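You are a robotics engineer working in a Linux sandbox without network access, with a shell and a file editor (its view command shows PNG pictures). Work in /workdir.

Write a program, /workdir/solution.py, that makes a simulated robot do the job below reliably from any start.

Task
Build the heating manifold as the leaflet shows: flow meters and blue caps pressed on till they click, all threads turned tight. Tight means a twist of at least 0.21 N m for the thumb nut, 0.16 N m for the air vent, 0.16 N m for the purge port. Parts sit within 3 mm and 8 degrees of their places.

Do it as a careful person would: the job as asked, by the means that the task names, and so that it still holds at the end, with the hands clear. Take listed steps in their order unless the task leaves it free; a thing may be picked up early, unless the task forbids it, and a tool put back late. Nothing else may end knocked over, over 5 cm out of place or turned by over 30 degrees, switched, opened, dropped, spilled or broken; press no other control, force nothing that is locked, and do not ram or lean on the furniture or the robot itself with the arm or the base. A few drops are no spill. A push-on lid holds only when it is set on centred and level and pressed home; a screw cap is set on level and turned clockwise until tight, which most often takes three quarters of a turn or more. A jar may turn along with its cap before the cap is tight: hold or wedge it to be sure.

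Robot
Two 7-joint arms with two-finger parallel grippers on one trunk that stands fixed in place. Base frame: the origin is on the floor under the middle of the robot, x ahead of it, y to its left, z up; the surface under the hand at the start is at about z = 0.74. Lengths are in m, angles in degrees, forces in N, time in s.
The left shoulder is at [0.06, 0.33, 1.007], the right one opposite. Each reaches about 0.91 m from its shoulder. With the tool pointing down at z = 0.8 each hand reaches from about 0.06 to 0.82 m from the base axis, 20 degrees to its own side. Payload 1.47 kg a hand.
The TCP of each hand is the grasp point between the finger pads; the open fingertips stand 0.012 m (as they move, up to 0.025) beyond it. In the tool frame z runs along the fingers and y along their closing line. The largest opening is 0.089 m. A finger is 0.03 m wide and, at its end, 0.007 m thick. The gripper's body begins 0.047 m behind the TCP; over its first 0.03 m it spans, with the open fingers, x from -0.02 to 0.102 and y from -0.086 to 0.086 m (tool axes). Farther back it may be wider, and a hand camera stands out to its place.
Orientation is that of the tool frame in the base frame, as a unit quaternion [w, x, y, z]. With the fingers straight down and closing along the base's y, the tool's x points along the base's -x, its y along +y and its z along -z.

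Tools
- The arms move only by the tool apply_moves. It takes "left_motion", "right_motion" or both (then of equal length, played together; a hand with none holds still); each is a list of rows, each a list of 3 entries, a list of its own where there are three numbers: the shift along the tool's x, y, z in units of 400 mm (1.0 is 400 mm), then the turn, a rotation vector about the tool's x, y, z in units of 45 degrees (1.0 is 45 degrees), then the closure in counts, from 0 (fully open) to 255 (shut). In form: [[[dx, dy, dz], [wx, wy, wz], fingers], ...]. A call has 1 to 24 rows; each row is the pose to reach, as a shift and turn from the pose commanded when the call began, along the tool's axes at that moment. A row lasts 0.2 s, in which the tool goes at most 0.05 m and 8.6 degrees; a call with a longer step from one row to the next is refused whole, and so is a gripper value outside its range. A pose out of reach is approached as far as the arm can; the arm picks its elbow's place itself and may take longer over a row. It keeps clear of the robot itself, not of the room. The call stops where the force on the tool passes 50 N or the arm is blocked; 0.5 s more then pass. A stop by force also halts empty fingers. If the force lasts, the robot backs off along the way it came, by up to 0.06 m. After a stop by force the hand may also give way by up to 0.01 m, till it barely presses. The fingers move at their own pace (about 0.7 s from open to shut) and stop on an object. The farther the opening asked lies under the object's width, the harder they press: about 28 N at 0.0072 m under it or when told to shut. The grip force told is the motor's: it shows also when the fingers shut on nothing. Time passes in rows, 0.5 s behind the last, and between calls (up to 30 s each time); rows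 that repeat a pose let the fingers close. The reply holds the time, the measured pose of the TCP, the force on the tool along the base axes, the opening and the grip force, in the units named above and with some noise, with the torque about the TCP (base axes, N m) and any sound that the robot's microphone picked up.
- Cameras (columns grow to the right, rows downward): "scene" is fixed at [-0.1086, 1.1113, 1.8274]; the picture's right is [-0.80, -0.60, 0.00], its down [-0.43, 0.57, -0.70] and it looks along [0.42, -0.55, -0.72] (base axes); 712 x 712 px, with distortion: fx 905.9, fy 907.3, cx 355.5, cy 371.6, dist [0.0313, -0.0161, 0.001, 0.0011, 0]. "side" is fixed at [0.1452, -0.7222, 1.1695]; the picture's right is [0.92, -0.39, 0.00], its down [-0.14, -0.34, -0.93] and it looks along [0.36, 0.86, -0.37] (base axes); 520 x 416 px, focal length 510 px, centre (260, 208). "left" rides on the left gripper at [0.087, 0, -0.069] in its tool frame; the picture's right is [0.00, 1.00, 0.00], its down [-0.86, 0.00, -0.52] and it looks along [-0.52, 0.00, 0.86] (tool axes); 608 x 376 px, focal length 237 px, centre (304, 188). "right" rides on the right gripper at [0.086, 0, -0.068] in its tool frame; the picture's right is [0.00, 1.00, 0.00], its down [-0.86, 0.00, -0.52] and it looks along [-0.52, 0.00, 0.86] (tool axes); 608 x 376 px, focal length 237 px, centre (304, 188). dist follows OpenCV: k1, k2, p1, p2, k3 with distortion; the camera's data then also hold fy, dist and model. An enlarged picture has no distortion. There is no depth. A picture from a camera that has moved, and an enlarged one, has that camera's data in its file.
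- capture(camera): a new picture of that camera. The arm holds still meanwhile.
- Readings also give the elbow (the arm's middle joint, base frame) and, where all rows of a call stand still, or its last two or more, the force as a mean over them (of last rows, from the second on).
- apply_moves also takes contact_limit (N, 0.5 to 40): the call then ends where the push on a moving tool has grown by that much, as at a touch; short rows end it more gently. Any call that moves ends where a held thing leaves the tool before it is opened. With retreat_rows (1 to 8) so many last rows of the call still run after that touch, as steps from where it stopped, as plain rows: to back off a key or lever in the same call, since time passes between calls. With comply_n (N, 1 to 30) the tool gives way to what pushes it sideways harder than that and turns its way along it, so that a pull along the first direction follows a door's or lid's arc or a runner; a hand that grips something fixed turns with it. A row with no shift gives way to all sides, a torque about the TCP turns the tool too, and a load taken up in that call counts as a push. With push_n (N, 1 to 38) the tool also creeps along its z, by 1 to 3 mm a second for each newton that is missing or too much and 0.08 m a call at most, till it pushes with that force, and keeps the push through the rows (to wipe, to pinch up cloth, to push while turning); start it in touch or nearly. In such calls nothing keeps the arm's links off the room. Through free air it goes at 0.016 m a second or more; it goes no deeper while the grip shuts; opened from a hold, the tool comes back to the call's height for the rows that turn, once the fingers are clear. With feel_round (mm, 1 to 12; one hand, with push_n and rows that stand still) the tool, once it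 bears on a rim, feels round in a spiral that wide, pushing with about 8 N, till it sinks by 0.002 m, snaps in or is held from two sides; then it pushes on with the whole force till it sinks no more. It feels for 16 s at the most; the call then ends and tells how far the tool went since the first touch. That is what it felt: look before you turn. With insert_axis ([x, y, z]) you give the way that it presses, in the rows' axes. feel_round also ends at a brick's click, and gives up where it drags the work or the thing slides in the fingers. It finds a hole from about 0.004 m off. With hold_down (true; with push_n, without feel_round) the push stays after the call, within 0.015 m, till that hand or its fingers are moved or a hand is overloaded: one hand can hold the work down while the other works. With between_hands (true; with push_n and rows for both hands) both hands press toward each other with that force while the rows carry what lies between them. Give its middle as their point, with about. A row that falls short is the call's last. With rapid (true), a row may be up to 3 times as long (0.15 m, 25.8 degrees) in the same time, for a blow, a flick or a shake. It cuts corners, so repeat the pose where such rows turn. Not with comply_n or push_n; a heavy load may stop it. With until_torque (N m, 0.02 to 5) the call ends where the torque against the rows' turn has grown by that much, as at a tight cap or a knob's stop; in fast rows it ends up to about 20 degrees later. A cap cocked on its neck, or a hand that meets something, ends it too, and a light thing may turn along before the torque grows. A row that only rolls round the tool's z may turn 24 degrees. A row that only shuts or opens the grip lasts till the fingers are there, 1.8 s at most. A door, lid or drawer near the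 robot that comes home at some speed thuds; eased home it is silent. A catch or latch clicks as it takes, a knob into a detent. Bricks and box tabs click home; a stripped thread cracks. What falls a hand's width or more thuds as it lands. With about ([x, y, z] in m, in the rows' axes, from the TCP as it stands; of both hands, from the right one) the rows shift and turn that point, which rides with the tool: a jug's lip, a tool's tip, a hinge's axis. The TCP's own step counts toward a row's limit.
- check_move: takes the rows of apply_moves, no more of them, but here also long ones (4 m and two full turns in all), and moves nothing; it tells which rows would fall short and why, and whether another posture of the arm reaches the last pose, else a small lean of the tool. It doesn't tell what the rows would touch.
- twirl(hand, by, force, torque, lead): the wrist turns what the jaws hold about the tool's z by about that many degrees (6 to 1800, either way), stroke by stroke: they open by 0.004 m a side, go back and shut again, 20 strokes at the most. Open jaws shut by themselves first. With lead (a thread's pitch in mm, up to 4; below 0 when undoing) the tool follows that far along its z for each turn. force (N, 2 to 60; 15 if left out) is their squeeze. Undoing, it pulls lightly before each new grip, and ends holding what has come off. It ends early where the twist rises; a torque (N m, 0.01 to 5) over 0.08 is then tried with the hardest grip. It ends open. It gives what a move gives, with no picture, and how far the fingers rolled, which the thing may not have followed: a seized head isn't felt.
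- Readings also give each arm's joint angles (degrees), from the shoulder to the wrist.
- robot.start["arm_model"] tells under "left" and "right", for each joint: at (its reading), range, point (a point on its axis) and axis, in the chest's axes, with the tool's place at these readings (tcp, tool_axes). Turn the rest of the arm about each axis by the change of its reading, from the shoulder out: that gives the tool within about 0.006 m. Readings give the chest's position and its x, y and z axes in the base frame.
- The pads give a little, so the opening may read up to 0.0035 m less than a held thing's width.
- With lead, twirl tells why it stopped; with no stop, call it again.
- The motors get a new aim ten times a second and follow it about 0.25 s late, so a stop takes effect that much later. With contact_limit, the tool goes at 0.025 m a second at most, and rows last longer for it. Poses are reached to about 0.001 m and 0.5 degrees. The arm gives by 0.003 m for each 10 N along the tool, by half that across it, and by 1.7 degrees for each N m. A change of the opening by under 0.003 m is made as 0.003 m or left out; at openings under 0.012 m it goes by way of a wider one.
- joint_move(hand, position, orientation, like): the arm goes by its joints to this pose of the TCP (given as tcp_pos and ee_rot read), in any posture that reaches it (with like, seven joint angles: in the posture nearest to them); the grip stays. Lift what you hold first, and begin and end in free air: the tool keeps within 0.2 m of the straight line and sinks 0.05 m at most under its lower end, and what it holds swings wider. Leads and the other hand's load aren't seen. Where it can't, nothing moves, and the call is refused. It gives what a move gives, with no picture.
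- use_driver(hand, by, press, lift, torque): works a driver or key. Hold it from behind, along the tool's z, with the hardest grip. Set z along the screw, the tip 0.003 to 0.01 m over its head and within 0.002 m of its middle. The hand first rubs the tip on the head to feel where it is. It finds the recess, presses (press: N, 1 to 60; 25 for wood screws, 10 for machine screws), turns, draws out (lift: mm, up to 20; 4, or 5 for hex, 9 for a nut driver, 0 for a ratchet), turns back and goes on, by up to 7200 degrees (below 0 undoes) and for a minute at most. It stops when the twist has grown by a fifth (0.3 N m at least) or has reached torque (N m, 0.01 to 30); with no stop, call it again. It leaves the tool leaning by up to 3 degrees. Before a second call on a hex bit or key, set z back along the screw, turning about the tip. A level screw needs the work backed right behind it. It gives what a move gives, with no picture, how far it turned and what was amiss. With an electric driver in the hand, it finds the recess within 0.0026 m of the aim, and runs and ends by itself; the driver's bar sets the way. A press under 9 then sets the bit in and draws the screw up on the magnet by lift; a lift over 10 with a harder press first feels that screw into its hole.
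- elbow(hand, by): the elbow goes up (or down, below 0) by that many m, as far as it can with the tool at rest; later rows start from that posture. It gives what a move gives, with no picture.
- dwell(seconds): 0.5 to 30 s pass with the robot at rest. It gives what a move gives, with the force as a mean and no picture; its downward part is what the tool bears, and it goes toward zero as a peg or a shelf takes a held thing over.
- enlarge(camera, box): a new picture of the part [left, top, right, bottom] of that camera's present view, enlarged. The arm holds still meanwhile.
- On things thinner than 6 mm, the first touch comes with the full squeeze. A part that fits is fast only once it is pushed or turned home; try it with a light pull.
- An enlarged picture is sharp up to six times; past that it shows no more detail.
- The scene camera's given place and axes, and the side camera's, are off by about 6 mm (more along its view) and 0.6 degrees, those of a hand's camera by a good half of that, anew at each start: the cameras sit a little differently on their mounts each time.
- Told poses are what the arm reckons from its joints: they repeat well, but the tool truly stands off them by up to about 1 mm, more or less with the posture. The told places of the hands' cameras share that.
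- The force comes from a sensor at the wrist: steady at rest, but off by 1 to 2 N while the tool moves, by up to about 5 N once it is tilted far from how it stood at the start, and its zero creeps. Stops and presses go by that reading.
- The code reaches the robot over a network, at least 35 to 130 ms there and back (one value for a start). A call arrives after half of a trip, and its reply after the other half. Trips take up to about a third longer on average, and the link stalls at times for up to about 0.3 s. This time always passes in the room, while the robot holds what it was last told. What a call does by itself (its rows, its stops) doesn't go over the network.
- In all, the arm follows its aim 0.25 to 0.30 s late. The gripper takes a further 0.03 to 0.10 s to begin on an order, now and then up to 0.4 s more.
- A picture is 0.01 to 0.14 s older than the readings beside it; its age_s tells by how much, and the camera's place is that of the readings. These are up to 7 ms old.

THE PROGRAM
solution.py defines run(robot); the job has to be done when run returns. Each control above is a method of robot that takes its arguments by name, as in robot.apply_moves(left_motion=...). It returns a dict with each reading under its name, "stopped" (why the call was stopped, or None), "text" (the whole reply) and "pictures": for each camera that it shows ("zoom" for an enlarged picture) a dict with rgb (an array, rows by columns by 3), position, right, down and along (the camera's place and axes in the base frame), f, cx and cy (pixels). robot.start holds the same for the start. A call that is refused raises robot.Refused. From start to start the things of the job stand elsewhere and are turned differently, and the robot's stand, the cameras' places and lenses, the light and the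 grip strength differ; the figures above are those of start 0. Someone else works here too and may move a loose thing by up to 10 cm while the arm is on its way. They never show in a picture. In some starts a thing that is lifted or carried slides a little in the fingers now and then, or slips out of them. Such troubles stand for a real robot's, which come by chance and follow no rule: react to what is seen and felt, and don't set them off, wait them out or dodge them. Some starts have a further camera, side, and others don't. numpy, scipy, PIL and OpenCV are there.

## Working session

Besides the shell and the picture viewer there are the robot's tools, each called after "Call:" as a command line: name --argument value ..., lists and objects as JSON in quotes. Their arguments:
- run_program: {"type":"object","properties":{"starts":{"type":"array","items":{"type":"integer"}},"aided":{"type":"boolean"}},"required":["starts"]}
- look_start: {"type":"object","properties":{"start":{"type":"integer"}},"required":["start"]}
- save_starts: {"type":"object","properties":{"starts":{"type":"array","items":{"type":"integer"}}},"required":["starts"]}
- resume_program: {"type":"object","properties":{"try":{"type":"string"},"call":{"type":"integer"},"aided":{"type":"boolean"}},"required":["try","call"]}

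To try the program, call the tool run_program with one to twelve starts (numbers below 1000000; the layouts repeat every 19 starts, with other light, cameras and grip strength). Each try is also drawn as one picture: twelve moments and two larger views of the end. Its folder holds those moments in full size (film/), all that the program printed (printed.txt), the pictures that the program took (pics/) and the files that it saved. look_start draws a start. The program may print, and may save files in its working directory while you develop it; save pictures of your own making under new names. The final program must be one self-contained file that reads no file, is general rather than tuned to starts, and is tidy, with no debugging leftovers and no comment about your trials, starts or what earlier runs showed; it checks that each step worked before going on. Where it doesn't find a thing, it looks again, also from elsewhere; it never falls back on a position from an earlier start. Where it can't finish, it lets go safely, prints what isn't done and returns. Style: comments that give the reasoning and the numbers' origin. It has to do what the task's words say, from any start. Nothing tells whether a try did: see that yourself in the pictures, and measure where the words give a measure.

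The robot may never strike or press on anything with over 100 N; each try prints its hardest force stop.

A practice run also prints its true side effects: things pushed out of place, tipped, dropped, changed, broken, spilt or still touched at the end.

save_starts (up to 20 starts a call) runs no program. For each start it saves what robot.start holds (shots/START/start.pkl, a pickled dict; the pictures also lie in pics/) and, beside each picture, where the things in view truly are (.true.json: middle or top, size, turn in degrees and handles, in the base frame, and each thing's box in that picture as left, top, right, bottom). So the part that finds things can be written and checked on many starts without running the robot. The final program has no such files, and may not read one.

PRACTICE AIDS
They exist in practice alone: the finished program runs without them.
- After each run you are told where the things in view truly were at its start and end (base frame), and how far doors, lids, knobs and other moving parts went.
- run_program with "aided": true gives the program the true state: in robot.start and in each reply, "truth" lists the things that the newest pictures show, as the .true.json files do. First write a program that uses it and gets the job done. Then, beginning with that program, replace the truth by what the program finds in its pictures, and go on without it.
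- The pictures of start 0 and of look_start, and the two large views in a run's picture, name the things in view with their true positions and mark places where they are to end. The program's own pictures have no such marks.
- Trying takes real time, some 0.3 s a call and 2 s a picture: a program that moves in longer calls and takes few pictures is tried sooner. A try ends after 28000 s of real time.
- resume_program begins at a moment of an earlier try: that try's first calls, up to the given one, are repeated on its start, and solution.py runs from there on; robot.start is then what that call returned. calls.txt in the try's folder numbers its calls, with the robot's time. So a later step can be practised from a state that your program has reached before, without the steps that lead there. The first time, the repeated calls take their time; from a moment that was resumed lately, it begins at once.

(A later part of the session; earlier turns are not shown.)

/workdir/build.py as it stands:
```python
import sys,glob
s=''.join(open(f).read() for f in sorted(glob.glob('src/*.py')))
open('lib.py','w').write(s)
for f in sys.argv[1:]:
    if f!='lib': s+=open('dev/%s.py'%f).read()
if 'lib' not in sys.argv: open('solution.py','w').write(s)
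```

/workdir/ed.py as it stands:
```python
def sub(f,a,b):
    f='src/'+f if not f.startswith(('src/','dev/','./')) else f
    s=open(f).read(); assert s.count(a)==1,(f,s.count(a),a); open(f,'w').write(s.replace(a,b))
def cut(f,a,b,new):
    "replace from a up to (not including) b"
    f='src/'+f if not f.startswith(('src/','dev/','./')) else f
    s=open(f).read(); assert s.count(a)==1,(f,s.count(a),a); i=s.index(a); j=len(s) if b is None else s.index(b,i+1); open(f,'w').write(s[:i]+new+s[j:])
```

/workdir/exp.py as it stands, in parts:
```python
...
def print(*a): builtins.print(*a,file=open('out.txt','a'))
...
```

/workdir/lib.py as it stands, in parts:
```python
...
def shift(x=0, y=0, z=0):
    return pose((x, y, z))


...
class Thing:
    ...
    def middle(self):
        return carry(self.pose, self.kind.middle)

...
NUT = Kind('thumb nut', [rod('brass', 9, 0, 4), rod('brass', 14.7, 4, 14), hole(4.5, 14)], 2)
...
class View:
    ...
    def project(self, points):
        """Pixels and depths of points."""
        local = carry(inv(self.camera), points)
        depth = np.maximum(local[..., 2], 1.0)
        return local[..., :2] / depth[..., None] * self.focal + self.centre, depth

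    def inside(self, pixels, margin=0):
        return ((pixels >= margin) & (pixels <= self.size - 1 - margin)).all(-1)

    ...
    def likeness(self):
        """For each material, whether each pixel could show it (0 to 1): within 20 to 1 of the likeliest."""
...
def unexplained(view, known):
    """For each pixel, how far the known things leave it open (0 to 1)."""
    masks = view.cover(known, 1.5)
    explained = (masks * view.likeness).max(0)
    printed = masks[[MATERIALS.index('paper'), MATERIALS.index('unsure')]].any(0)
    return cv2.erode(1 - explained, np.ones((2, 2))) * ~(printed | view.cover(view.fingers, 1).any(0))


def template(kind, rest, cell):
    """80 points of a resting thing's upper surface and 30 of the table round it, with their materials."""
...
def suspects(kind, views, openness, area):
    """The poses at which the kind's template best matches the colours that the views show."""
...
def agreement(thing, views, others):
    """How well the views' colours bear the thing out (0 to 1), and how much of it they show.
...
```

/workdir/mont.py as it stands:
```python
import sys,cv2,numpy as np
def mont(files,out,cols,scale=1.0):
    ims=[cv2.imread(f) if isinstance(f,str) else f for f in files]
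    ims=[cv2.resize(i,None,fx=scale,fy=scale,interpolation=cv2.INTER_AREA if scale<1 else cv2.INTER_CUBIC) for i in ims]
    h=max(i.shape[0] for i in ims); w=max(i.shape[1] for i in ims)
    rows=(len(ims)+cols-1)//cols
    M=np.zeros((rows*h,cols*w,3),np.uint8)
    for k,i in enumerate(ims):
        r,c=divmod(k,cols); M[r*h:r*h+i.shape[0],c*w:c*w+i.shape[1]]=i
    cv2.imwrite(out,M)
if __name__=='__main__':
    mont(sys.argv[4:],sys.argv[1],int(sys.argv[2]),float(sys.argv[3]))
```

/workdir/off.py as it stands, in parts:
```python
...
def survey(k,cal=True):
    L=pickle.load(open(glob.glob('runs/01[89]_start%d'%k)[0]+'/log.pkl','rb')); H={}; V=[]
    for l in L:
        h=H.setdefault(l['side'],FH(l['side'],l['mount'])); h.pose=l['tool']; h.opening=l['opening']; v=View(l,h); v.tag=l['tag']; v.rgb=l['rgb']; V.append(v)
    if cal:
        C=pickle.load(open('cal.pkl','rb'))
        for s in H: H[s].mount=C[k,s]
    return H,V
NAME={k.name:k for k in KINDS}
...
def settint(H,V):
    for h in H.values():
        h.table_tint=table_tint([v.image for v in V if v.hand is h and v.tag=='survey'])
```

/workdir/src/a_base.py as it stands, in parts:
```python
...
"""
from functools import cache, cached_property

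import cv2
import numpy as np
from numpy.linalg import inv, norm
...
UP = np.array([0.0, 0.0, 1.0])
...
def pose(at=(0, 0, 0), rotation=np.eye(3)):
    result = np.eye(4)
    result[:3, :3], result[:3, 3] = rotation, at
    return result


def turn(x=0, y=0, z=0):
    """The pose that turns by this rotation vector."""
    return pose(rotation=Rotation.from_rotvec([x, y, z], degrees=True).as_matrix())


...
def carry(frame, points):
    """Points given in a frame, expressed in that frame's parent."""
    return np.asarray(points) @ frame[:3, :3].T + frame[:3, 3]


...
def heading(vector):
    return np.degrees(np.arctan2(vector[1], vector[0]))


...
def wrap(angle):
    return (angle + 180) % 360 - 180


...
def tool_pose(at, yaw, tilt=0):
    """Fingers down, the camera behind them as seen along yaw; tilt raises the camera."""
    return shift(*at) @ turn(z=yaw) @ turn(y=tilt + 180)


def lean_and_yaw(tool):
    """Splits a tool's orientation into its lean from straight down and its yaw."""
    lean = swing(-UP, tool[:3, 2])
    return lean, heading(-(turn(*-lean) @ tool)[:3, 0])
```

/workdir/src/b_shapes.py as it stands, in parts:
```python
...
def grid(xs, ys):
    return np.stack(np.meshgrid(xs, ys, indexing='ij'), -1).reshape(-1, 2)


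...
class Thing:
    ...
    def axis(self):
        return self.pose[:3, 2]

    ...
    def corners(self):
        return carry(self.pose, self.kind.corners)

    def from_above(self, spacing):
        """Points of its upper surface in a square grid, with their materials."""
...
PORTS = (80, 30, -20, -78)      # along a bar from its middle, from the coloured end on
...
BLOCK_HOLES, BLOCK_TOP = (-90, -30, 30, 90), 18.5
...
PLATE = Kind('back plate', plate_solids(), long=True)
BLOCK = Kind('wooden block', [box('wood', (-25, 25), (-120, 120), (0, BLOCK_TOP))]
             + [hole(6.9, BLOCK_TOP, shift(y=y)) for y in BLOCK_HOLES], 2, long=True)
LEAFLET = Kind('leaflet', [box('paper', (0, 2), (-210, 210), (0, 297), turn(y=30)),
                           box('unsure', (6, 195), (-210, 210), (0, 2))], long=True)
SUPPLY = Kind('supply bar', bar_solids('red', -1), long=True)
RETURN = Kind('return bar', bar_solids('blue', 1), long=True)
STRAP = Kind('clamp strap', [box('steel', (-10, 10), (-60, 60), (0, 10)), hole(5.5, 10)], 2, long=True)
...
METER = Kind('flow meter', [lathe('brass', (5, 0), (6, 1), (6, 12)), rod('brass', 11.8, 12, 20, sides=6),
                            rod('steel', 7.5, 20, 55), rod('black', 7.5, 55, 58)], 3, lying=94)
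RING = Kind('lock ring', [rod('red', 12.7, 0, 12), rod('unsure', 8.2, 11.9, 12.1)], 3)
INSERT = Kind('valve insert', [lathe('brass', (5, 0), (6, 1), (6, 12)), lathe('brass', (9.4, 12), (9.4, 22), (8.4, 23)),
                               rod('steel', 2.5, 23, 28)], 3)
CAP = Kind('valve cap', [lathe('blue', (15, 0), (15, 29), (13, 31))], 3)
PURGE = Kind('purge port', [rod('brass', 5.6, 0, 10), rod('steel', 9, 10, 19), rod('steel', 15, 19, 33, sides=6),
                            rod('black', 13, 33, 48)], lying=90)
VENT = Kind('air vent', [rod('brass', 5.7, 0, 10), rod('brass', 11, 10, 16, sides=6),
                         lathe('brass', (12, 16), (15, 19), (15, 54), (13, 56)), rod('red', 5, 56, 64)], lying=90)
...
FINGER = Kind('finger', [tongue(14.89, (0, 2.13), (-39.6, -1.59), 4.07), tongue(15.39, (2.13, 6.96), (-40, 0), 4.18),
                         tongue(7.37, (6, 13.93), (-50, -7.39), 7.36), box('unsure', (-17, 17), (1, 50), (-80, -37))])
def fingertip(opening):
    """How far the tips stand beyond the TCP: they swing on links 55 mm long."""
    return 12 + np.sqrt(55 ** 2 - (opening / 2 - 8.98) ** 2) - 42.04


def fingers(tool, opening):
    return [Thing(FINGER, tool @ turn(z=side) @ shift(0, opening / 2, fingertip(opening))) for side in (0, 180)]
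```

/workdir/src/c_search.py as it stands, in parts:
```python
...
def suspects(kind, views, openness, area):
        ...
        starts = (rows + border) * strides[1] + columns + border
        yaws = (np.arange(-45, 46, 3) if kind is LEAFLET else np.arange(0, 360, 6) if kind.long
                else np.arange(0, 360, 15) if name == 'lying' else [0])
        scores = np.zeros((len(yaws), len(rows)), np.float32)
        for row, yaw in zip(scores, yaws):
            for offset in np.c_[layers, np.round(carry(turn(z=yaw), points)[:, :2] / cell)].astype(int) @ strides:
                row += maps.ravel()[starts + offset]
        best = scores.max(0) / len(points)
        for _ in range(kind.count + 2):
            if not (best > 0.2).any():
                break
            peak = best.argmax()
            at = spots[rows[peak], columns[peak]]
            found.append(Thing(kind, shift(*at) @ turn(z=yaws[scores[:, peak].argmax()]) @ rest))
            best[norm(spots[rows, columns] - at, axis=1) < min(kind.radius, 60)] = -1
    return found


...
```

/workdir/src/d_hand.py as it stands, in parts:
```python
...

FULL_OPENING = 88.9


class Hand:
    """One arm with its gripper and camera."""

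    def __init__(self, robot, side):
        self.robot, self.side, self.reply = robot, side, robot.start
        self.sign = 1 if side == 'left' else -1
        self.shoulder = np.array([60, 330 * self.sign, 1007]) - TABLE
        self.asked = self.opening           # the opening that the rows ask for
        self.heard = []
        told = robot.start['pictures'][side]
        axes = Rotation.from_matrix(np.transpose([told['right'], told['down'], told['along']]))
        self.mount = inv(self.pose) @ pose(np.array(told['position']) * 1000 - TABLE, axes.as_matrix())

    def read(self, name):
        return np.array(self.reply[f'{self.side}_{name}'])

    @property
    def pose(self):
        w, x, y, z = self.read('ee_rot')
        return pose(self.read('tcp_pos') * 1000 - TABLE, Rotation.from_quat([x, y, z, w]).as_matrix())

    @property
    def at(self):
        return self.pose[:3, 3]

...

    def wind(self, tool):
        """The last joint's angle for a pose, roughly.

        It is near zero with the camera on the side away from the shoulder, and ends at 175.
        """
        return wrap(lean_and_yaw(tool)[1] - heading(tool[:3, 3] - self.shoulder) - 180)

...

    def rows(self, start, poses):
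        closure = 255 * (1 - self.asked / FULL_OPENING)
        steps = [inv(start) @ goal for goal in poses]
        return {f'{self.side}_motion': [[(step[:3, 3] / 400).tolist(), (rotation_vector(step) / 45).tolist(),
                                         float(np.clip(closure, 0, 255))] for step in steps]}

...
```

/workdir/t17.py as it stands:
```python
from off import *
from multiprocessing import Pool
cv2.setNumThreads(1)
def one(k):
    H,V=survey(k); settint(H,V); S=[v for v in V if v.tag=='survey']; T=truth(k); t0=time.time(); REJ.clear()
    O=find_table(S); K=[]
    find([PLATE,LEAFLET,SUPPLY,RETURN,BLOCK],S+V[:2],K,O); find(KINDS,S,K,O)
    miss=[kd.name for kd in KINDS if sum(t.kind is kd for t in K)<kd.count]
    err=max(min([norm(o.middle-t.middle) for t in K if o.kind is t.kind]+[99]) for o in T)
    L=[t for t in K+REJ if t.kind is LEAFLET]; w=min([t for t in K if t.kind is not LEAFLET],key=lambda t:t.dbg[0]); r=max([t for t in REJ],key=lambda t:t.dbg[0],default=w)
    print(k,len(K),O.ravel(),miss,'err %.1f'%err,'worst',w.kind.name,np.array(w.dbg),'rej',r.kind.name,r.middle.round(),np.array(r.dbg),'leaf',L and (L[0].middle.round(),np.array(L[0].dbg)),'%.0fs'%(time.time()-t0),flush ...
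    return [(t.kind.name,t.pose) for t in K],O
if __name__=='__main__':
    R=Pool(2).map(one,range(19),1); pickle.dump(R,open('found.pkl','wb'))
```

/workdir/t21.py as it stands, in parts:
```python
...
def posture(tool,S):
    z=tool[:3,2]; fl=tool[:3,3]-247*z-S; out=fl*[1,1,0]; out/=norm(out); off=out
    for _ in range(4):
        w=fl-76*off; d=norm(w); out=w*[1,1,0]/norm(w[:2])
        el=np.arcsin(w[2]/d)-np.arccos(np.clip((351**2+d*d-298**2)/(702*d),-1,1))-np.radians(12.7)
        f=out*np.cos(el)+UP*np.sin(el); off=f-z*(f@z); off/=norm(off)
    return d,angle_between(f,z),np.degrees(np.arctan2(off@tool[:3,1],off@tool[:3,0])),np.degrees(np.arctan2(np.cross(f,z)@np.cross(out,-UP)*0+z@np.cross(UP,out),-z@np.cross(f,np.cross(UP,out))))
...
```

View /workdir/v/s.png

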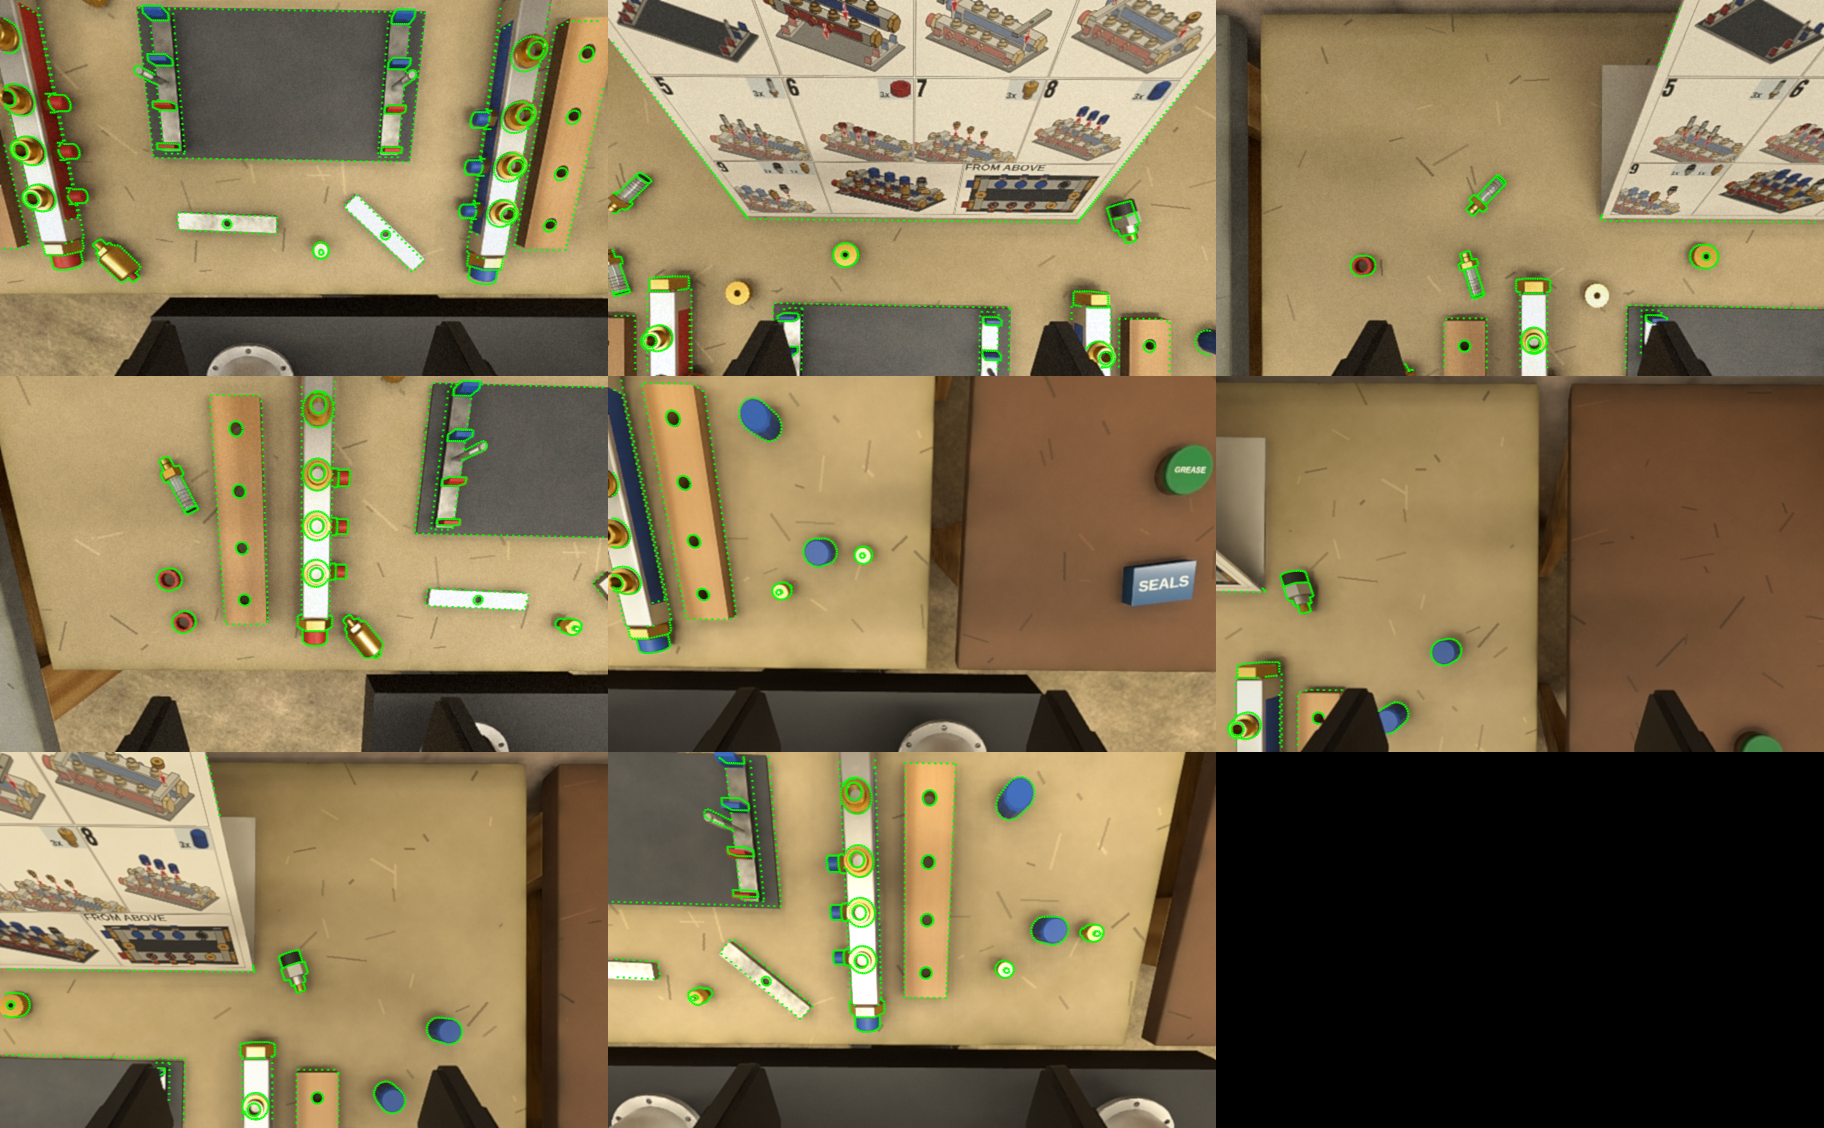

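```bash
cd /workdir && cat > t14.py <<'E'
from off import *
R=pickle.load(open('found.pkl','rb')); k=14
H,V=survey(k); settint(H,V); S=[v for v in V if v.tag=='survey']; K=[Thing(NAME[n],p) for n,p in R[k][0]]; O=R[k][1]
op=[unexplained(v,K) for v in S]
for t in suspects(NUT,S,op,O): print('  s',t.middle.round(),np.array(agreement(t,S,K)))
t=Thing(NUT,shift(536,467,0)); print(agreement(t,S,K))
for v,o in zip(S,op):
    u=v.project(t.middle+[0,8,7])[0]
    if v.inside(u): x,y=u.astype(int); print(u,v.likeness[:,y,x],o[y,x],v.image[y,x])
E
python3 t14.py
```

```text
  s [848.  65.   7.] [0.11 2.  ]
  s [845.  45.   7.] [0.1 2. ]
  s [840.  28.   7.] [0.1 2. ]
  s [832.  58.   7.] [0.16 2.  ]
(np.float64(0.8441504535712856), np.float64(2.308964929776448))
[121.82 293.19] [0.   0.95 0.   0.   0.   0.   0.   0.16 0.5  0.5  0.  ] 1.0 [245.03 210.31  99.85]
[374.5  295.21] [0.   0.82 0.86 0.   0.   0.01 0.   0.   0.95 0.5  0.  ] 1.0 [240.13 241.3  204.94]
```

```bash
cd /workdir && cat >> t14.py <<'E'
P,M=template(NUT,NUT.rests['upright'],2.5); print(np.c_[P,M][::8])
for v,o in zip(S,op):
    u=v.project(P+[536,467,0])[0]; i=v.inside(u)
    if i.any(): x,y=u[i].astype(int).T; print(i.sum(),v.likeness[M[i],y,x].mean(),o[y,x].mean())
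print(O)
E
python3 t14.py | tail -22
```

```text
[121.82 293.19] [0.   0.95 0.   0.   0.   0.   0.   0.16 0.5  0.5  0.  ] 1.0 [245.03 210.31  99.85]
[374.5  295.21] [0.   0.82 0.86 0.   0.   0.01 0.   0.   0.95 0.5  0.  ] 1.0 [240.13 241.3  204.94]
[[-13.75  -3.75  14.     1.  ]
 [ -8.75  -6.25  14.     1.  ]
 [ -6.25   1.25  14.     1.  ]
 [ -3.75   1.25  14.05   9.  ]
 [ -1.25  -1.25  14.05   9.  ]
 [  1.25 -13.75  14.     1.  ]
 [  1.25   3.75  14.05   9.  ]
 [  3.75   1.25  14.05   9.  ]
 [  6.25   1.25  14.     1.  ]
 [  8.75  11.25  14.     1.  ]
 [-19.57   1.92   0.     0.  ]
 [  0.09 -19.57   0.     0.  ]
 [ 19.53   2.09   0.     0.  ]
 [ -4.03  19.01   0.     0.  ]]
19 0.9525741 1.0
110 0.81041396 1.0
110 0.82763684 1.0
14 0.95257396 1.0
[[ 180. -290.]
 [ 870.  880.]]
```

```bash
cd /workdir && python3 - <<'E'
from ed import *
sub('c_search.py',"range(kind.count + 2)","range(kind.count + (2 if kind.long else 8))")
sub('c_search.py',"< min(kind.radius, 60)] = -1","< np.clip(kind.radius, 20, 60)] = -1")
sub('b_shapes.py',"(6, 195), (-210, 210)","(6, 230), (-210, 210)")
cut('d_hand.py','FULL_OPENING =','class Hand','''FULL_OPENING = 88.9


def skin(xs, ys, zs, spacing):
    """Points on a box's faces."""
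    axes = [np.linspace(low, high, int(np.ceil((high - low) / spacing)) + 1) for low, high in (xs, ys, zs)]
    points = np.stack(np.meshgrid(*axes), -1).reshape(-1, 3)
    return points[((points == points.min(0)) | (points == points.max(0))).any(1)]


FINGER_SKIN = np.vstack([solid.corners for solid in FINGER.solids[:3]] + [
    skin((-11, 11), (0, 7), (-4, 0), 4), skin((-15.4, 15.4), (0, 7), (-40, -4), 4), skin((-7.4, 7.4), (7, 14), (-37, -12), 4),
    skin((-18, 18), (0, 24), (-52, -37), 6), skin((-18, 18), (0, 38), (-60, -52), 8), skin((-18, 18), (0, 48), (-85, -60), 10)])
# The gripper's body, a box on its back, the camera with its bracket, and the wrist: all 6 mm oversize.
PALM_SKIN = np.vstack([skin((-32, 32), (-58, 58), (-75, -41), 12), skin((-44, 44), (-58, 58), (-160, -75), 15),
                       skin((-63, -44), (-30, 30), (-124, -72), 12), skin((80, 116), (-22, 22), (-104, -57), 9),
                       skin((44, 100), (-12, 12), (-150, -85), 12), skin((-55, 55), (-55, 55), (-320, -160), 28)])


@cache
def hand_skin(opening):
    """Points on the hand's surface, in the tool frame."""
    return np.vstack([carry(finger.pose, FINGER_SKIN) for finger in fingers(np.eye(4), opening)] + [PALM_SKIN])


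''')
cut('d_hand.py','    def wind(','    def rows(','''    def posture(self, tools):
        """How the arm stands at these poses with its elbow up: the shoulder's distance from the
        wrist (649 at most) and the angles of the last three joints.

        From the arm's model: upper arm 298, forearm 351 at 12.7 degrees to its own roll axis,
        then 76 across to the last axis and 247 along it to the TCP.
        """
        def unit(vectors):
            return vectors / (norm(vectors, axis=-1, keepdims=True) + 1e-9)

        along = tools[..., :3, 2]
        flange = tools[..., :3, 3] - 247 * along - self.shoulder
        across = unit(flange * (1, 1, 0))
        for _ in range(4):
            wrist = flange - 76 * across
            stretch, outward = norm(wrist, axis=-1, keepdims=True), unit(wrist * (1, 1, 0))
            slope = (np.arcsin(wrist[..., 2:] / stretch) - np.radians(12.7)
                     - np.arccos(np.clip((351 ** 2 + stretch ** 2 - 298 ** 2) / (702 * stretch), -1, 1)))
            forearm = outward * np.cos(slope) + UP * np.sin(slope)
            across = unit(forearm - along * np.vecdot(forearm, along)[..., None])
        roll = np.arccos(np.clip(np.vecdot(unit(np.cross(forearm, along)), np.cross(UP, outward)), -1, 1))
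        bend = np.arccos(np.clip(np.vecdot(forearm, along), -1, 1))
        wind = np.arctan2(np.vecdot(across, tools[..., :3, 1]), np.vecdot(across, tools[..., :3, 0]))
        return stretch[..., 0], *np.degrees([roll, bend, wind])

    def strain(self, tools):
        """How awkward these poses are: about 1 is noticeable, infinite is out of reach."""
        stretch, roll, bend, wind = self.posture(tools)
        lean = np.degrees(np.arccos(np.clip(-tools[..., 2, 2], -1, 1)))
        cost = sum(np.maximum(excess, 0) ** 2 for excess in (
            (stretch - 590) / 30, (190 - stretch) / 40, (roll - 60) / 30, (22 - bend) / 8, abs(wind) / 110, lean / 50))
        return np.where((stretch < 644) & (abs(wind) < 155) & (lean < 62), cost, np.inf)

    def path(self, start, goal):
        """Poses from start to goal in steps that a row may take (40 of 50 mm, 8 of 8.6 degrees).

        The hand turns the way round on which its last joint does not run out.
        """
        (lean0, yaw0), (lean1, yaw1) = lean_and_yaw(start), lean_and_yaw(goal)
        way, by = goal[:3, 3] - start[:3, 3], wrap(yaw1 - yaw0)
        about = wrap(heading(goal[:3, 3] - self.shoulder) - heading(start[:3, 3] - self.shoulder))
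        if abs(by) > 10 or abs(about) > 10:
            wound = self.posture(start)[3]
            joint = self.sign * self.read('joint angles')[6]
            by += 360 * round((self.posture(goal)[3] - joint - wrap(wound - joint) + about - by) / 360)
        count = int(max(norm(way) / 40, np.hypot(by, norm(lean1 - lean0)) / 7.8)) + 1
        return [shift(*(start[:3, 3] + way * part)) @ turn(*(lean0 + (lean1 - lean0) * part))
                @ tool_pose((0, 0, 0), yaw0 + by * part) for part in np.arange(1, count + 1) / count]

''')
sub('d_hand.py',"        self.heard = []\n","        self.heard = []\n        self.table_tint = None\n")
E
cat > src/e_plan.py <<'E'


# ------------------------------------------------------------------ planning

class Ground:
    """The heights of everything on the table, in cells of 2 mm, widened by several margins."""

    MARGINS = ((14, 0), (8, 0.4), (4, 1.5), (2, 5))     # each with the cost of having no more room than that
    CORNER, SHAPE = np.array([-200, -1000]), (750, 1150)

    def __init__(self, things):
        heights = np.zeros(self.SHAPE, np.float32)
        for thing in things:
            points = thing.from_above(1.9)[0]
            np.maximum.at(heights, self.cells(points), points[:, 2])
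        self.heights = {margin: cv2.dilate(heights, cv2.getStructuringElement(cv2.MORPH_ELLIPSE, (margin + 1,) * 2))
                        for margin, _ in self.MARGINS}

    def cells(self, points):
        return tuple(((points[:, :2] - self.CORNER) / 2).astype(int).clip(0, np.subtract(self.SHAPE, 1)).T)

    def over(self, points, margin=14):
        """How far the points could sink before one is beside or on something."""
        return (points[:, 2] - self.heights[margin][self.cells(points)]).min()

    def squeeze(self, tool, opening):
        """The cost of coming straight down to a pose; infinite if the hand would touch something."""
        points = carry(tool, hand_skin(round(opening)))
        if self.over(points, 2) < 0.5:
            return np.inf
        return next(cost for margin, cost in self.MARGINS if self.over(points, margin) >= 0.5)


class Hold(NamedTuple):
    """Where a kind is held."""
    width: float
    tips: float             # upright: the fingertips' height in the thing's frame
    station: float          # lying, or long: the place along it


# Bars are held at their balance point, between two outlets.  Stemmed parts that lie are held so
# far from the stem that the fingers stay clear of the block in which they are then stood.
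HOLDS = {SUPPLY: Hold(32.4, 3, 5), RETURN: Hold(32.4, 3, 5), STRAP: Hold(20, 1.5, 0), NUT: Hold(29.4, 4.5, 9),
         RING: Hold(25.4, 1.5, 6), CAP: Hold(30, 8, 16), INSERT: Hold(18.8, 13.5, 20), METER: Hold(15, 21.5, 41),
         VENT: Hold(30, 30, 40), PURGE: Hold(26, 34, 38)}
STEMS = {METER: 12, INSERT: 12, VENT: 10, PURGE: 10}        # their lengths


def pinch(point, orientation, width, lowest):
    """The tool pose with the pads' lowest part over a point, and the fingers down to this height."""
    tilt = np.arcsin(orientation[2, 0])
    tool = orientation @ shift(11 * np.sin(2 * tilt), 0, 5 - fingertip(width))
    depth = carry(tool, hand_skin(round(width))[:len(FINGER_SKIN)])[:, 2].min()
    return shift(point[0], point[1], lowest - depth) @ tool


def grasps(thing):
    """The ways to hold a thing as it rests: for each style, the width, a cost and tool poses.

    The poses of one style hold the thing alike, but for a turn about its axis.
    """
    kind, hold, foot = thing.kind, HOLDS[thing.kind], thing.corners[:, 2].min()
    styles = {}
    if abs(thing.axis[2]) > 0.7:
        point = carry(thing.pose, (0, hold.station, hold.tips) if kind.long else (0, 0, hold.tips))
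        lowest = point[2] if thing.axis[2] > 0 else foot + 1.5
        for tilt in (0, 15, 25, 35, 45, -15, -30, -45):
            tool = pinch((0, 0), tool_pose((0, 0, 0), 0, tilt), hold.width, lowest)
            if kind.long:
                for flip in (90, 270):
                    yaw = heading(thing.pose[:3, 1]) + flip + 90
                    styles[tilt, flip] = hold.width, 0, [shift(*point[:2]) @ turn(z=yaw) @ tool]
            else:
                styles[tilt, 'up' if thing.axis[2] > 0 else 'down'] = hold.width, 0, shift(*point[:2]) @ SPINS @ tool
        return styles
    length = kind.high[2]
    for flip, tilt in product((0, 180), (0, 20, 35, 45, 55, -20, -35, -45, -55)):
        yaw = heading(thing.axis) + flip
        for along, cost in ((0, 0), (-12, 1), (12, 1)) if kind in STEMS else ((0, 0),):
            point = carry(thing.pose, (0, 0, hold.station + along))
            tool = pinch(point, tool_pose((0, 0, 0), yaw, tilt), hold.width, max(foot + 1.2, point[2] - 12))
            styles[tilt, flip, along] = hold.width, cost + max(abs(tilt) - 45, 0) / 10, [tool]
        if abs(tilt) < 50:      # end to end, for where there is no room beside it
            tool = pinch(thing.middle, tool_pose((0, 0, 0), yaw + 90, tilt), length, foot + 1.2)
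            styles[tilt, flip, 'ends'] = length, 2, [tool]
    return styles


SPINS = np.array([turn(z=angle) for angle in range(0, 360, 15)])


def spins(kind):
    """The turns about its axis that leave a thing as good as it was."""
    return SPINS[:1] if kind in (SUPPLY, RETURN) else SPINS[::12] if kind.long else SPINS


class Reach(NamedTuple):
    cost: float
    tool: np.ndarray
    opening: float


class Move(NamedTuple):
    """One hand takes a thing and puts it at a stop: a pose, on a host or (None) on the table."""
    cost: float
    hand: Hand
    take: Reach
    give: Reach
    width: float
    host: Thing
    stop: np.ndarray


class Planner:
    """Finds the cheapest few moves that bring one thing somewhere.

    On the way a part can be stood in a wooden block, which gets a lying one upright, or be put
    down on the table, which turns it, brings it nearer or hands it to the other arm.
    """

    EACH_MOVE = 4       # worth about as much as a pose at the very end of the reach

    def __init__(self, thing, hands, things, spots):
        self.thing, self.kind, self.hands = thing, thing.kind, hands
        others = [other for other in things if other is not thing]
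        self.ground, self.takes, self.gives, self.routes = Ground(others), {}, {}, {}
        self.holes, self.spots = [], spots
        for block, y in product([other for other in others if other.kind is BLOCK and self.kind in STEMS], BLOCK_HOLES):
            seat = block.pose @ shift(0, y, BLOCK_TOP - STEMS[self.kind])
            if self.ground.over(seat[None, :3, 3] + UP * 20) > 0 and norm(seat[:2, 3] - thing.middle[:2]) > 10:
                self.holes.append((block, seat))

    def reach(self, hand, tools, width):
        """The best of these poses for a hand that opens a little wider than width, or None."""
        tools, best = np.array(tools), Reach(np.inf, None, 0)
        strains = hand.strain(tools)
        for index in np.argsort(strains):
            for spare, cost in ((14, 0), (7, 1)):
                if strains[index] + cost < best.cost:
                    cost += strains[index] + self.ground.squeeze(tools[index], width + spare)
                    best = min(best, Reach(cost, tools[index], width + spare), key=lambda reach: reach.cost)
        return best if np.isfinite(best.cost) else None

    def move(self, at, host, stop, straight=False):
        """The cheapest move from a pose to a stop, or None; straight is with the fingers along its axis."""
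        if at.tobytes() not in self.takes:
            self.takes[at.tobytes()] = [
                (hand, style, width, cost, take) for style, (width, cost, tools) in grasps(Thing(self.kind, at)).items()
                for hand in self.hands if (take := self.reach(hand, tools, width))]
        moves = []
        for hand, style, width, cost, take in self.takes[at.tobytes()]:
            grip = inv(at) @ take.tool
            if straight and grip[2, 2] > -0.98:
                continue
            key = hand, style, stop.tobytes()
            if key not in self.gives:
                turns = spins(self.kind) if host or abs(stop[2, 2]) > 0.7 else self.rolls(at, stop)
                self.gives[key] = self.reach(hand, stop @ turns @ grip, width)
            if give := self.gives[key]:
                moves.append(Move(cost + take.cost + give.cost + self.EACH_MOVE, hand, take, give, width, host, stop))
        return min(moves, key=lambda move: move.cost, default=None)

    @staticmethod
    def rolls(at, stop):
        """A lying part is put down on the side that it lay on; one that stood may land on any."""
        return SPINS[::6] if abs(at[2, 2]) > 0.7 else [turn(z=heading(stop[2, :2]) - heading(at[2, :2]))]

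    def stops(self, rest):
        """Free places on the table for the thing to rest in this way."""
        yaws = range(0, 360, 45) if rest == 'lying' or self.kind.long else [0]
        points = Thing(self.kind, self.kind.rests[rest]).from_above(4)[0] * (1.3, 1.3, 0)
        places = [shift(*spot) @ turn(z=yaw) for spot in self.spots for yaw in yaws]
        free = [place for place in places if self.ground.over(carry(place, points)) >= 0]
        return [(None, place @ self.kind.rests[rest]) for place in free[:120]]

    @cached_property
    def upright_stops(self):
        return self.holes + (self.stops('upright') if self.kind not in (METER, VENT, PURGE) else [])

    @cached_property
    def lying_stops(self):
        return self.stops('lying') if 'lying' in self.kind.rests else []

    def route(self, at, host, seat, count):
        """The cheapest way to a seat in exactly count moves: its cost and its first move."""
        if (at.tobytes(), count) not in self.routes:
            options = [(np.inf, None)]
            if count == 1:
                options += [(move.cost, move) for move in [self.move(at, host, seat, straight=True)] if move]
            for stop in self.upright_stops if count == 2 else self.lying_stops if count == 3 else []:
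                if move := self.move(at, *stop):
                    detour = (norm(stop[1][:2, 3] - at[:2, 3]) + norm(stop[1][:2, 3] - seat[:2, 3])) / 500
                    wobbly = 2 * (self.kind is INSERT and not stop[0])      # it stands on a thin stem
                    options.append((move.cost + detour + wobbly + self.route(stop[1], host, seat, count - 1)[0], move))
            self.routes[at.tobytes(), count] = min(options, key=lambda option: option[0])
        return self.routes[at.tobytes(), count]

    def toward(self, host, seat):
        """The cost and the first move of the best way to a seat; the move is None if there is no way."""
        best = np.inf, None
        for count in (1, 2, 3):
            if best[0] > count * (self.EACH_MOVE + 2):
                best = min(best, self.route(self.thing.pose, host, seat, count), key=lambda option: option[0])
        return best

    def aside(self):
        """A move that just gets the thing away from where it is, or None."""
        for stops in (self.upright_stops, self.lying_stops):
            moves = [move for stop in stops if norm(stop[1][:2, 3] - self.thing.middle[:2]) > 80
                     and (move := self.move(self.thing.pose, *stop))]
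            if moves:
                return min(moves, key=lambda move: move.cost)
        return None
E
python3 - <<'E'
from ed import *
sub('a_base.py',"from functools import cache, cached_property\n","from functools import cache, cached_property\nfrom itertools import product\nfrom typing import NamedTuple\n")
E
cat > t23.py <<'E'
from off import *
from multiprocessing import Pool
cv2.setNumThreads(1)
R=pickle.load(open('found.pkl','rb'))
class PH(Hand):
    def __init__(s,side): s.side=side; s.sign=1 if side=='left' else -1; s.shoulder=np.array([60,330*s.sign,267.])
def one(k):
    K=[Thing(NAME[n],p) for n,p in R[k][0]]; H=[PH('left'),PH('right')]; P=[t for t in K if t.kind is PLATE][0]; out=[]; t0=time.time()
    hull=ConvexHull([t.middle[:2] for t in K if t.kind is not LEAFLET]).equations
    spots=grid(np.arange(200,800,50),np.arange(-500,900,50)); spots=spots[(spots@hull[:,:2].T+hull[:,2]).max(1)<0]
    spots=sorted(spots,key=lambda s:norm(s-(420,150)))
    done=[]
    S=shift(-42.3,0,32); B=shift(42.3,0,32)
    steps=[(SUPPLY,S),(RETURN,B)]+[(STRAP,shift(0,y,48)@turn(z=90)) for y in(122.7,-122.7)]+[(NUT,shift(0,y,58)) for y in(122.7,-122.7)]
    for kd,bar,z in((METER,S,18),(RING,S,38),(INSERT,B,18),(CAP,B,30)): steps+=[(kd,bar@shift(0,y,z)) for y in PORTS[:3]]
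    steps+=[(PURGE,B@shift(0,-78,20)),(VENT,S@shift(0,-78,20))]
    n=0
    for kd,seat in steps:
        t=min([t for t in K if t.kind is kd and t not in done],key=lambda t:norm(t.middle[:2]-(300,330))); seat=P.pose@seat; s=''
        for it in range(5):
            c,m=Planner(t,H,K,spots).toward(P,seat)
            if m is None: s+=' NONE'; break
            n+=1; tl=lambda T:round(np.degrees(np.arcsin(T[2,0])))
            s+=' %s%s(%d/%d w%d %.1f+%.1f)'%(m.hand.side[0],'P' if m.host is P else 'B' if m.host else 'T',tl(m.take.tool),tl(m.give.tool),m.width,m.take.cost,m.give.cost)
            t.pose=m.stop
            if m.host is P: break
            if m.take.cost>3 or m.give.cost>3: s+='!'
        if it>(kd in(METER,VENT,PURGE)) or m is None or '!' in s or m.take.cost>3 or m.give.cost>3: out.append(kd.name.split()[-1]+s)
        t.pose=seat; done.append(t)
    print(k,n,'%.0fs'%(time.time()-t0),' | '.join(out),flush=True)
if __name__=='__main__': Pool(2).map(one,list(map(int,sys.argv[1:])) or range(19),1)
E
OMP_NUM_THREADS=1 python3 t17.py | cut -c1-60 | grep -v '\[\] err'; OMP_NUM_THREADS=1 python3 t23.py
```

```text
1 25 4s strap rP(0/0 w20 0.3+3.8) | meter lB(-35/59 w15 0.9+3.2)! lP(0/0 w15 0.0+0.0) | meter lB(45/-49 w15 4.8+1.0)! lP(0/0 w15 0.0+0.0) | meter lB(-35/59 w15 2.2+3.2)! lP(0/0 w15 0.0+0.0) | vent lB(-35/55 w30 0.5+3.0)! lP(0/0 w30 0.0+0.0)
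2 23 3s meter lB(-35/59 w15 3.0+3.3)! lP(0/0 w15 0.0+0.0) | meter NONE | meter lB(-35/59 w15 2.0+3.2)! lP(0/0 w15 0.0+0.0)
0 27 26s meter lB(-35/59 w15 6.5+3.2)! lP(0/0 w15 0.0+0.0) | meter lB(-35/59 w15 3.0+3.2)! lP(0/0 w15 0.0+0.1) | cap rT(0/0 w30 0.0+0.0) lP(0/0 w30 0.0+0.6) | vent lT(0/0 w30 0.5+0.0) rB(45/-45 w30 2.3+0.8) rP(0/0 w30 0.0+0.0)
3 27 25s meter lT(-20/-20 w58 1.8+0.2) lB(45/-49 w15 2.5+1.0) lP(0/0 w15 0.0+0.0) | meter lT(0/0 w15 0.0+0.0) rB(45/-49 w15 2.6+1.0) rP(0/0 w15 0.0+0.0) | ring lP(0/0 w25 4.7+0.4) | vent lB(-35/55 w30 2.0+3.0)! lP(0/0 w30 0.0+0.0)
4 28 18s meter lB(-35/59 w15 0.6+3.3)! lP(0/0 w15 0.0+0.0) | meter lB(-35/59 w15 5.1+3.0)! lP(0/0 w15 0.0+0.0) | cap rT(0/0 w30 0.0+0.0) lP(0/0 w30 0.0+0.4) | cap rT(0/0 w30 0.0+0.0) lP(0/0 w30 0.0+0.6) | vent lT(-20/-20 w64 5.2+0.2)! lB(-35/55 w30 0.6+2.5) lP(0/0 w30 0.0+0.0)
5 26 16s meter lB(-35/59 w15 0.5+3.2)! lP(0/0 w15 0.0+0.0) | ring lP(0/0 w25 5.3+0.4) | cap rP(0/0 w30 0.0+3.6) | vent lT(0/0 w30 0.9+0.0) rB(45/-45 w30 2.4+0.8) rP(0/0 w30 0.0+0.0)
7 25 16s strap lP(0/0 w20 4.1+0.4) | meter lB(-35/59 w15 1.1+3.2)! lP(0/0 w15 0.0+0.0) | meter lB(-35/59 w15 5.9+3.2)! lP(0/0 w15 0.0+0.0)
6 28 37s meter lT(-20/-20 w58 1.7+0.4) rB(45/-49 w15 2.0+1.0) lP(0/0 w15 0.0+0.0) | meter lT(-20/-20 w15 1.0+0.6) rB(45/-49 w15 1.7+1.0) rP(0/0 w15 0.0+0.0) | meter lT(0/0 w15 0.4+0.5) rB(45/-49 w15 1.7+1.0) rP(0/0 w15 0.0+0.0)
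8 28 25s strap lP(0/0 w20 3.7+0.4) | strap rT(-15/-15 w20 1.6+0.2) lP(0/0 w20 0.2+0.5) | meter lT(-20/-20 w15 0.4+0.2) lB(-35/59 w15 0.5+3.2)! lP(0/0 w15 0.0+0.0) | meter lT(-20/-20 w15 0.2+0.5) rB(45/-49 w15 1.8+1.0) lP(0/0 w15 0.0+0.0) | meter lB(-35/59 w15 2.7+3.2)! lP(0/0 w15 0.0+0.0)
10 24 17s strap NONE | meter NONE | meter lB(45/-49 w15 4.0+1.0)! lP(0/0 w15 0.0+0.0) | meter lT(0/0 w15 0.0+0.4) rB(45/-49 w15 1.9+1.0) lP(0/0 w15 0.0+0.0) | cap rT(0/0 w30 0.2+0.0) lP(0/0 w30 0.0+0.4)
11 27 8s meter lB(-35/59 w15 1.6+3.1)! lP(0/0 w15 0.0+0.0) | insert rB(0/0 w18 0.0+0.0) lP(0/0 w18 0.0+0.2) | cap rT(0/0 w30 0.0+0.0) lP(0/0 w30 0.0+0.6)
9 33 33s strap lT(-15/-15 w20 0.6+0.1) lP(0/0 w20 0.0+0.4) | meter lT(0/0 w58 0.6+0.0) lB(-35/59 w15 0.6+3.0) lP(0/0 w15 0.0+0.0) | ring lT(15/15 w25 0.5+0.1) lP(0/0 w25 0.0+0.5) | ring lT(15/15 w25 0.5+0.1) lP(0/0 w25 0.0+0.5) | insert rB(25/25 w18 1.0+0.9) lP(0/0 w18 0.0+0.2) | cap rT(0/0 w30 0.1+0.0) lP(0/0 w30 0.0+0.7) | cap rT(0/0 w30 0.0+0.0) lP(0/0 w30 0.0+0.6) | vent lT(20/20 w30 0.4+0.8) rB(45/-45 w30 2.1+0.9) lP(0/0 w30 0.0+0.0)
13 26 7s strap NONE | meter rB(45/-49 w15 3.4+1.0)! lP(0/0 w15 0.0+0.0) | ring lT(15/15 w25 0.1+0.1) lP(0/0 w25 0.0+0.5) | cap rT(0/0 w30 0.0+0.0) lP(0/0 w30 0.0+0.6)
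12 31 34s meter lT(-20/-20 w58 1.7+0.3) rB(45/-49 w15 1.9+1.0) lP(0/0 w15 0.0+0.0) | meter lT(0/0 w15 0.0+0.0) rB(45/-49 w15 1.9+1.0) lP(0/0 w15 0.0+0.1) | ring lT(35/35 w25 1.1+0.5) lP(0/0 w25 0.1+0.5) | cap rT(0/0 w30 0.0+0.0) lP(0/0 w30 0.0+0.6) | cap rT(15/15 w30 0.1+0.1) lP(0/0 w30 0.0+0.6) | vent lT(20/20 w30 0.3+0.8) lB(-35/55 w30 0.6+2.5) lP(0/0 w30 0.0+0.0)
14 29 45s meter lB(45/-49 w15 8.8+1.0)! lP(0/0 w15 0.0+0.0) | meter lT(0/0 w15 0.0+0.0) rB(45/-49 w15 2.5+1.0) lP(0/0 w15 0.0+0.0) | meter lT(0/0 w15 0.4+0.0) rB(45/-49 w15 2.3+1.0) lP(0/0 w15 0.0+0.0) | cap rT(0/0 w30 0.0+0.0) lP(0/0 w30 0.0+0.6) | port lT(-20/-20 w26 1.5+0.3) lB(45/-45 w26 2.4+1.0) lP(0/0 w26 0.0+0.0) | vent rB(45/-45 w30 4.2+0.8)! rP(0/0 w30 0.0+0.0)
16 27 16s meter lB(-35/59 w15 0.5+3.3)! lP(0/0 w15 0.0+0.0) | insert rB(0/0 w18 0.0+0.0) lP(0/0 w18 0.0+0.2) | port rT(0/0 w26 0.4+0.1) lB(-35/55 w26 0.7+2.5) lP(0/0 w26 0.0+0.0)
15 28 35s meter lB(-35/59 w15 6.5+3.3)! lP(0/0 w15 0.0+0.0) | meter lB(-35/59 w15 1.7+3.0)! lP(0/0 w15 0.0+0.0) | meter lT(0/0 w15 0.0+0.0) rB(45/-49 w15 2.1+1.0) lP(0/0 w15 0.0+0.0) | insert rB(0/0 w18 0.0+0.0) lP(0/0 w18 0.0+0.2) | vent lT(0/0 w30 0.0+0.0) rB(45/-45 w30 2.2+0.8) lP(0/0 w30 0.0+0.0)
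17 26 13s strap lP(0/0 w20 3.1+0.4) | meter lT(0/0 w15 0.2+0.0) rB(45/-49 w15 2.4+1.0) lP(0/0 w15 0.0+0.0) | meter lB(-35/59 w15 3.0+3.3)! lP(0/0 w15 0.0+0.0) | meter lB(-35/59 w15 3.2+3.2)! lP(0/0 w15 0.0+0.0) | vent lB(35/-55 w30 4.9+1.2)! lP(0/0 w30 0.0+0.0)
18 33 30s strap lP(0/0 w20 3.0+0.4) | meter lT(0/0 w15 2.5+0.0) rB(45/-49 w15 2.0+1.0) lP(0/0 w15 0.0+0.0) | ring lT(15/15 w25 0.1+0.1) lP(0/0 w25 0.0+0.4) | ring lT(35/35 w25 1.1+0.5) lP(0/0 w25 0.1+0.5) | ring lT(25/25 w25 0.3+0.6) lP(0/0 w25 0.1+0.5) | insert rB(-15/-15 w18 0.3+0.1) lP(0/0 w18 0.0+0.2) | cap rT(15/15 w30 0.1+0.1) lP(0/0 w30 0.0+0.6) | cap rT(0/0 w30 0.0+0.0) lP(0/0 w30 0.0+0.6) | vent lT(20/20 w30 0.6+0.8) rB(45/-45 w30 2.1+0.9) lP(0/0 w30 0.0+0.0)
```

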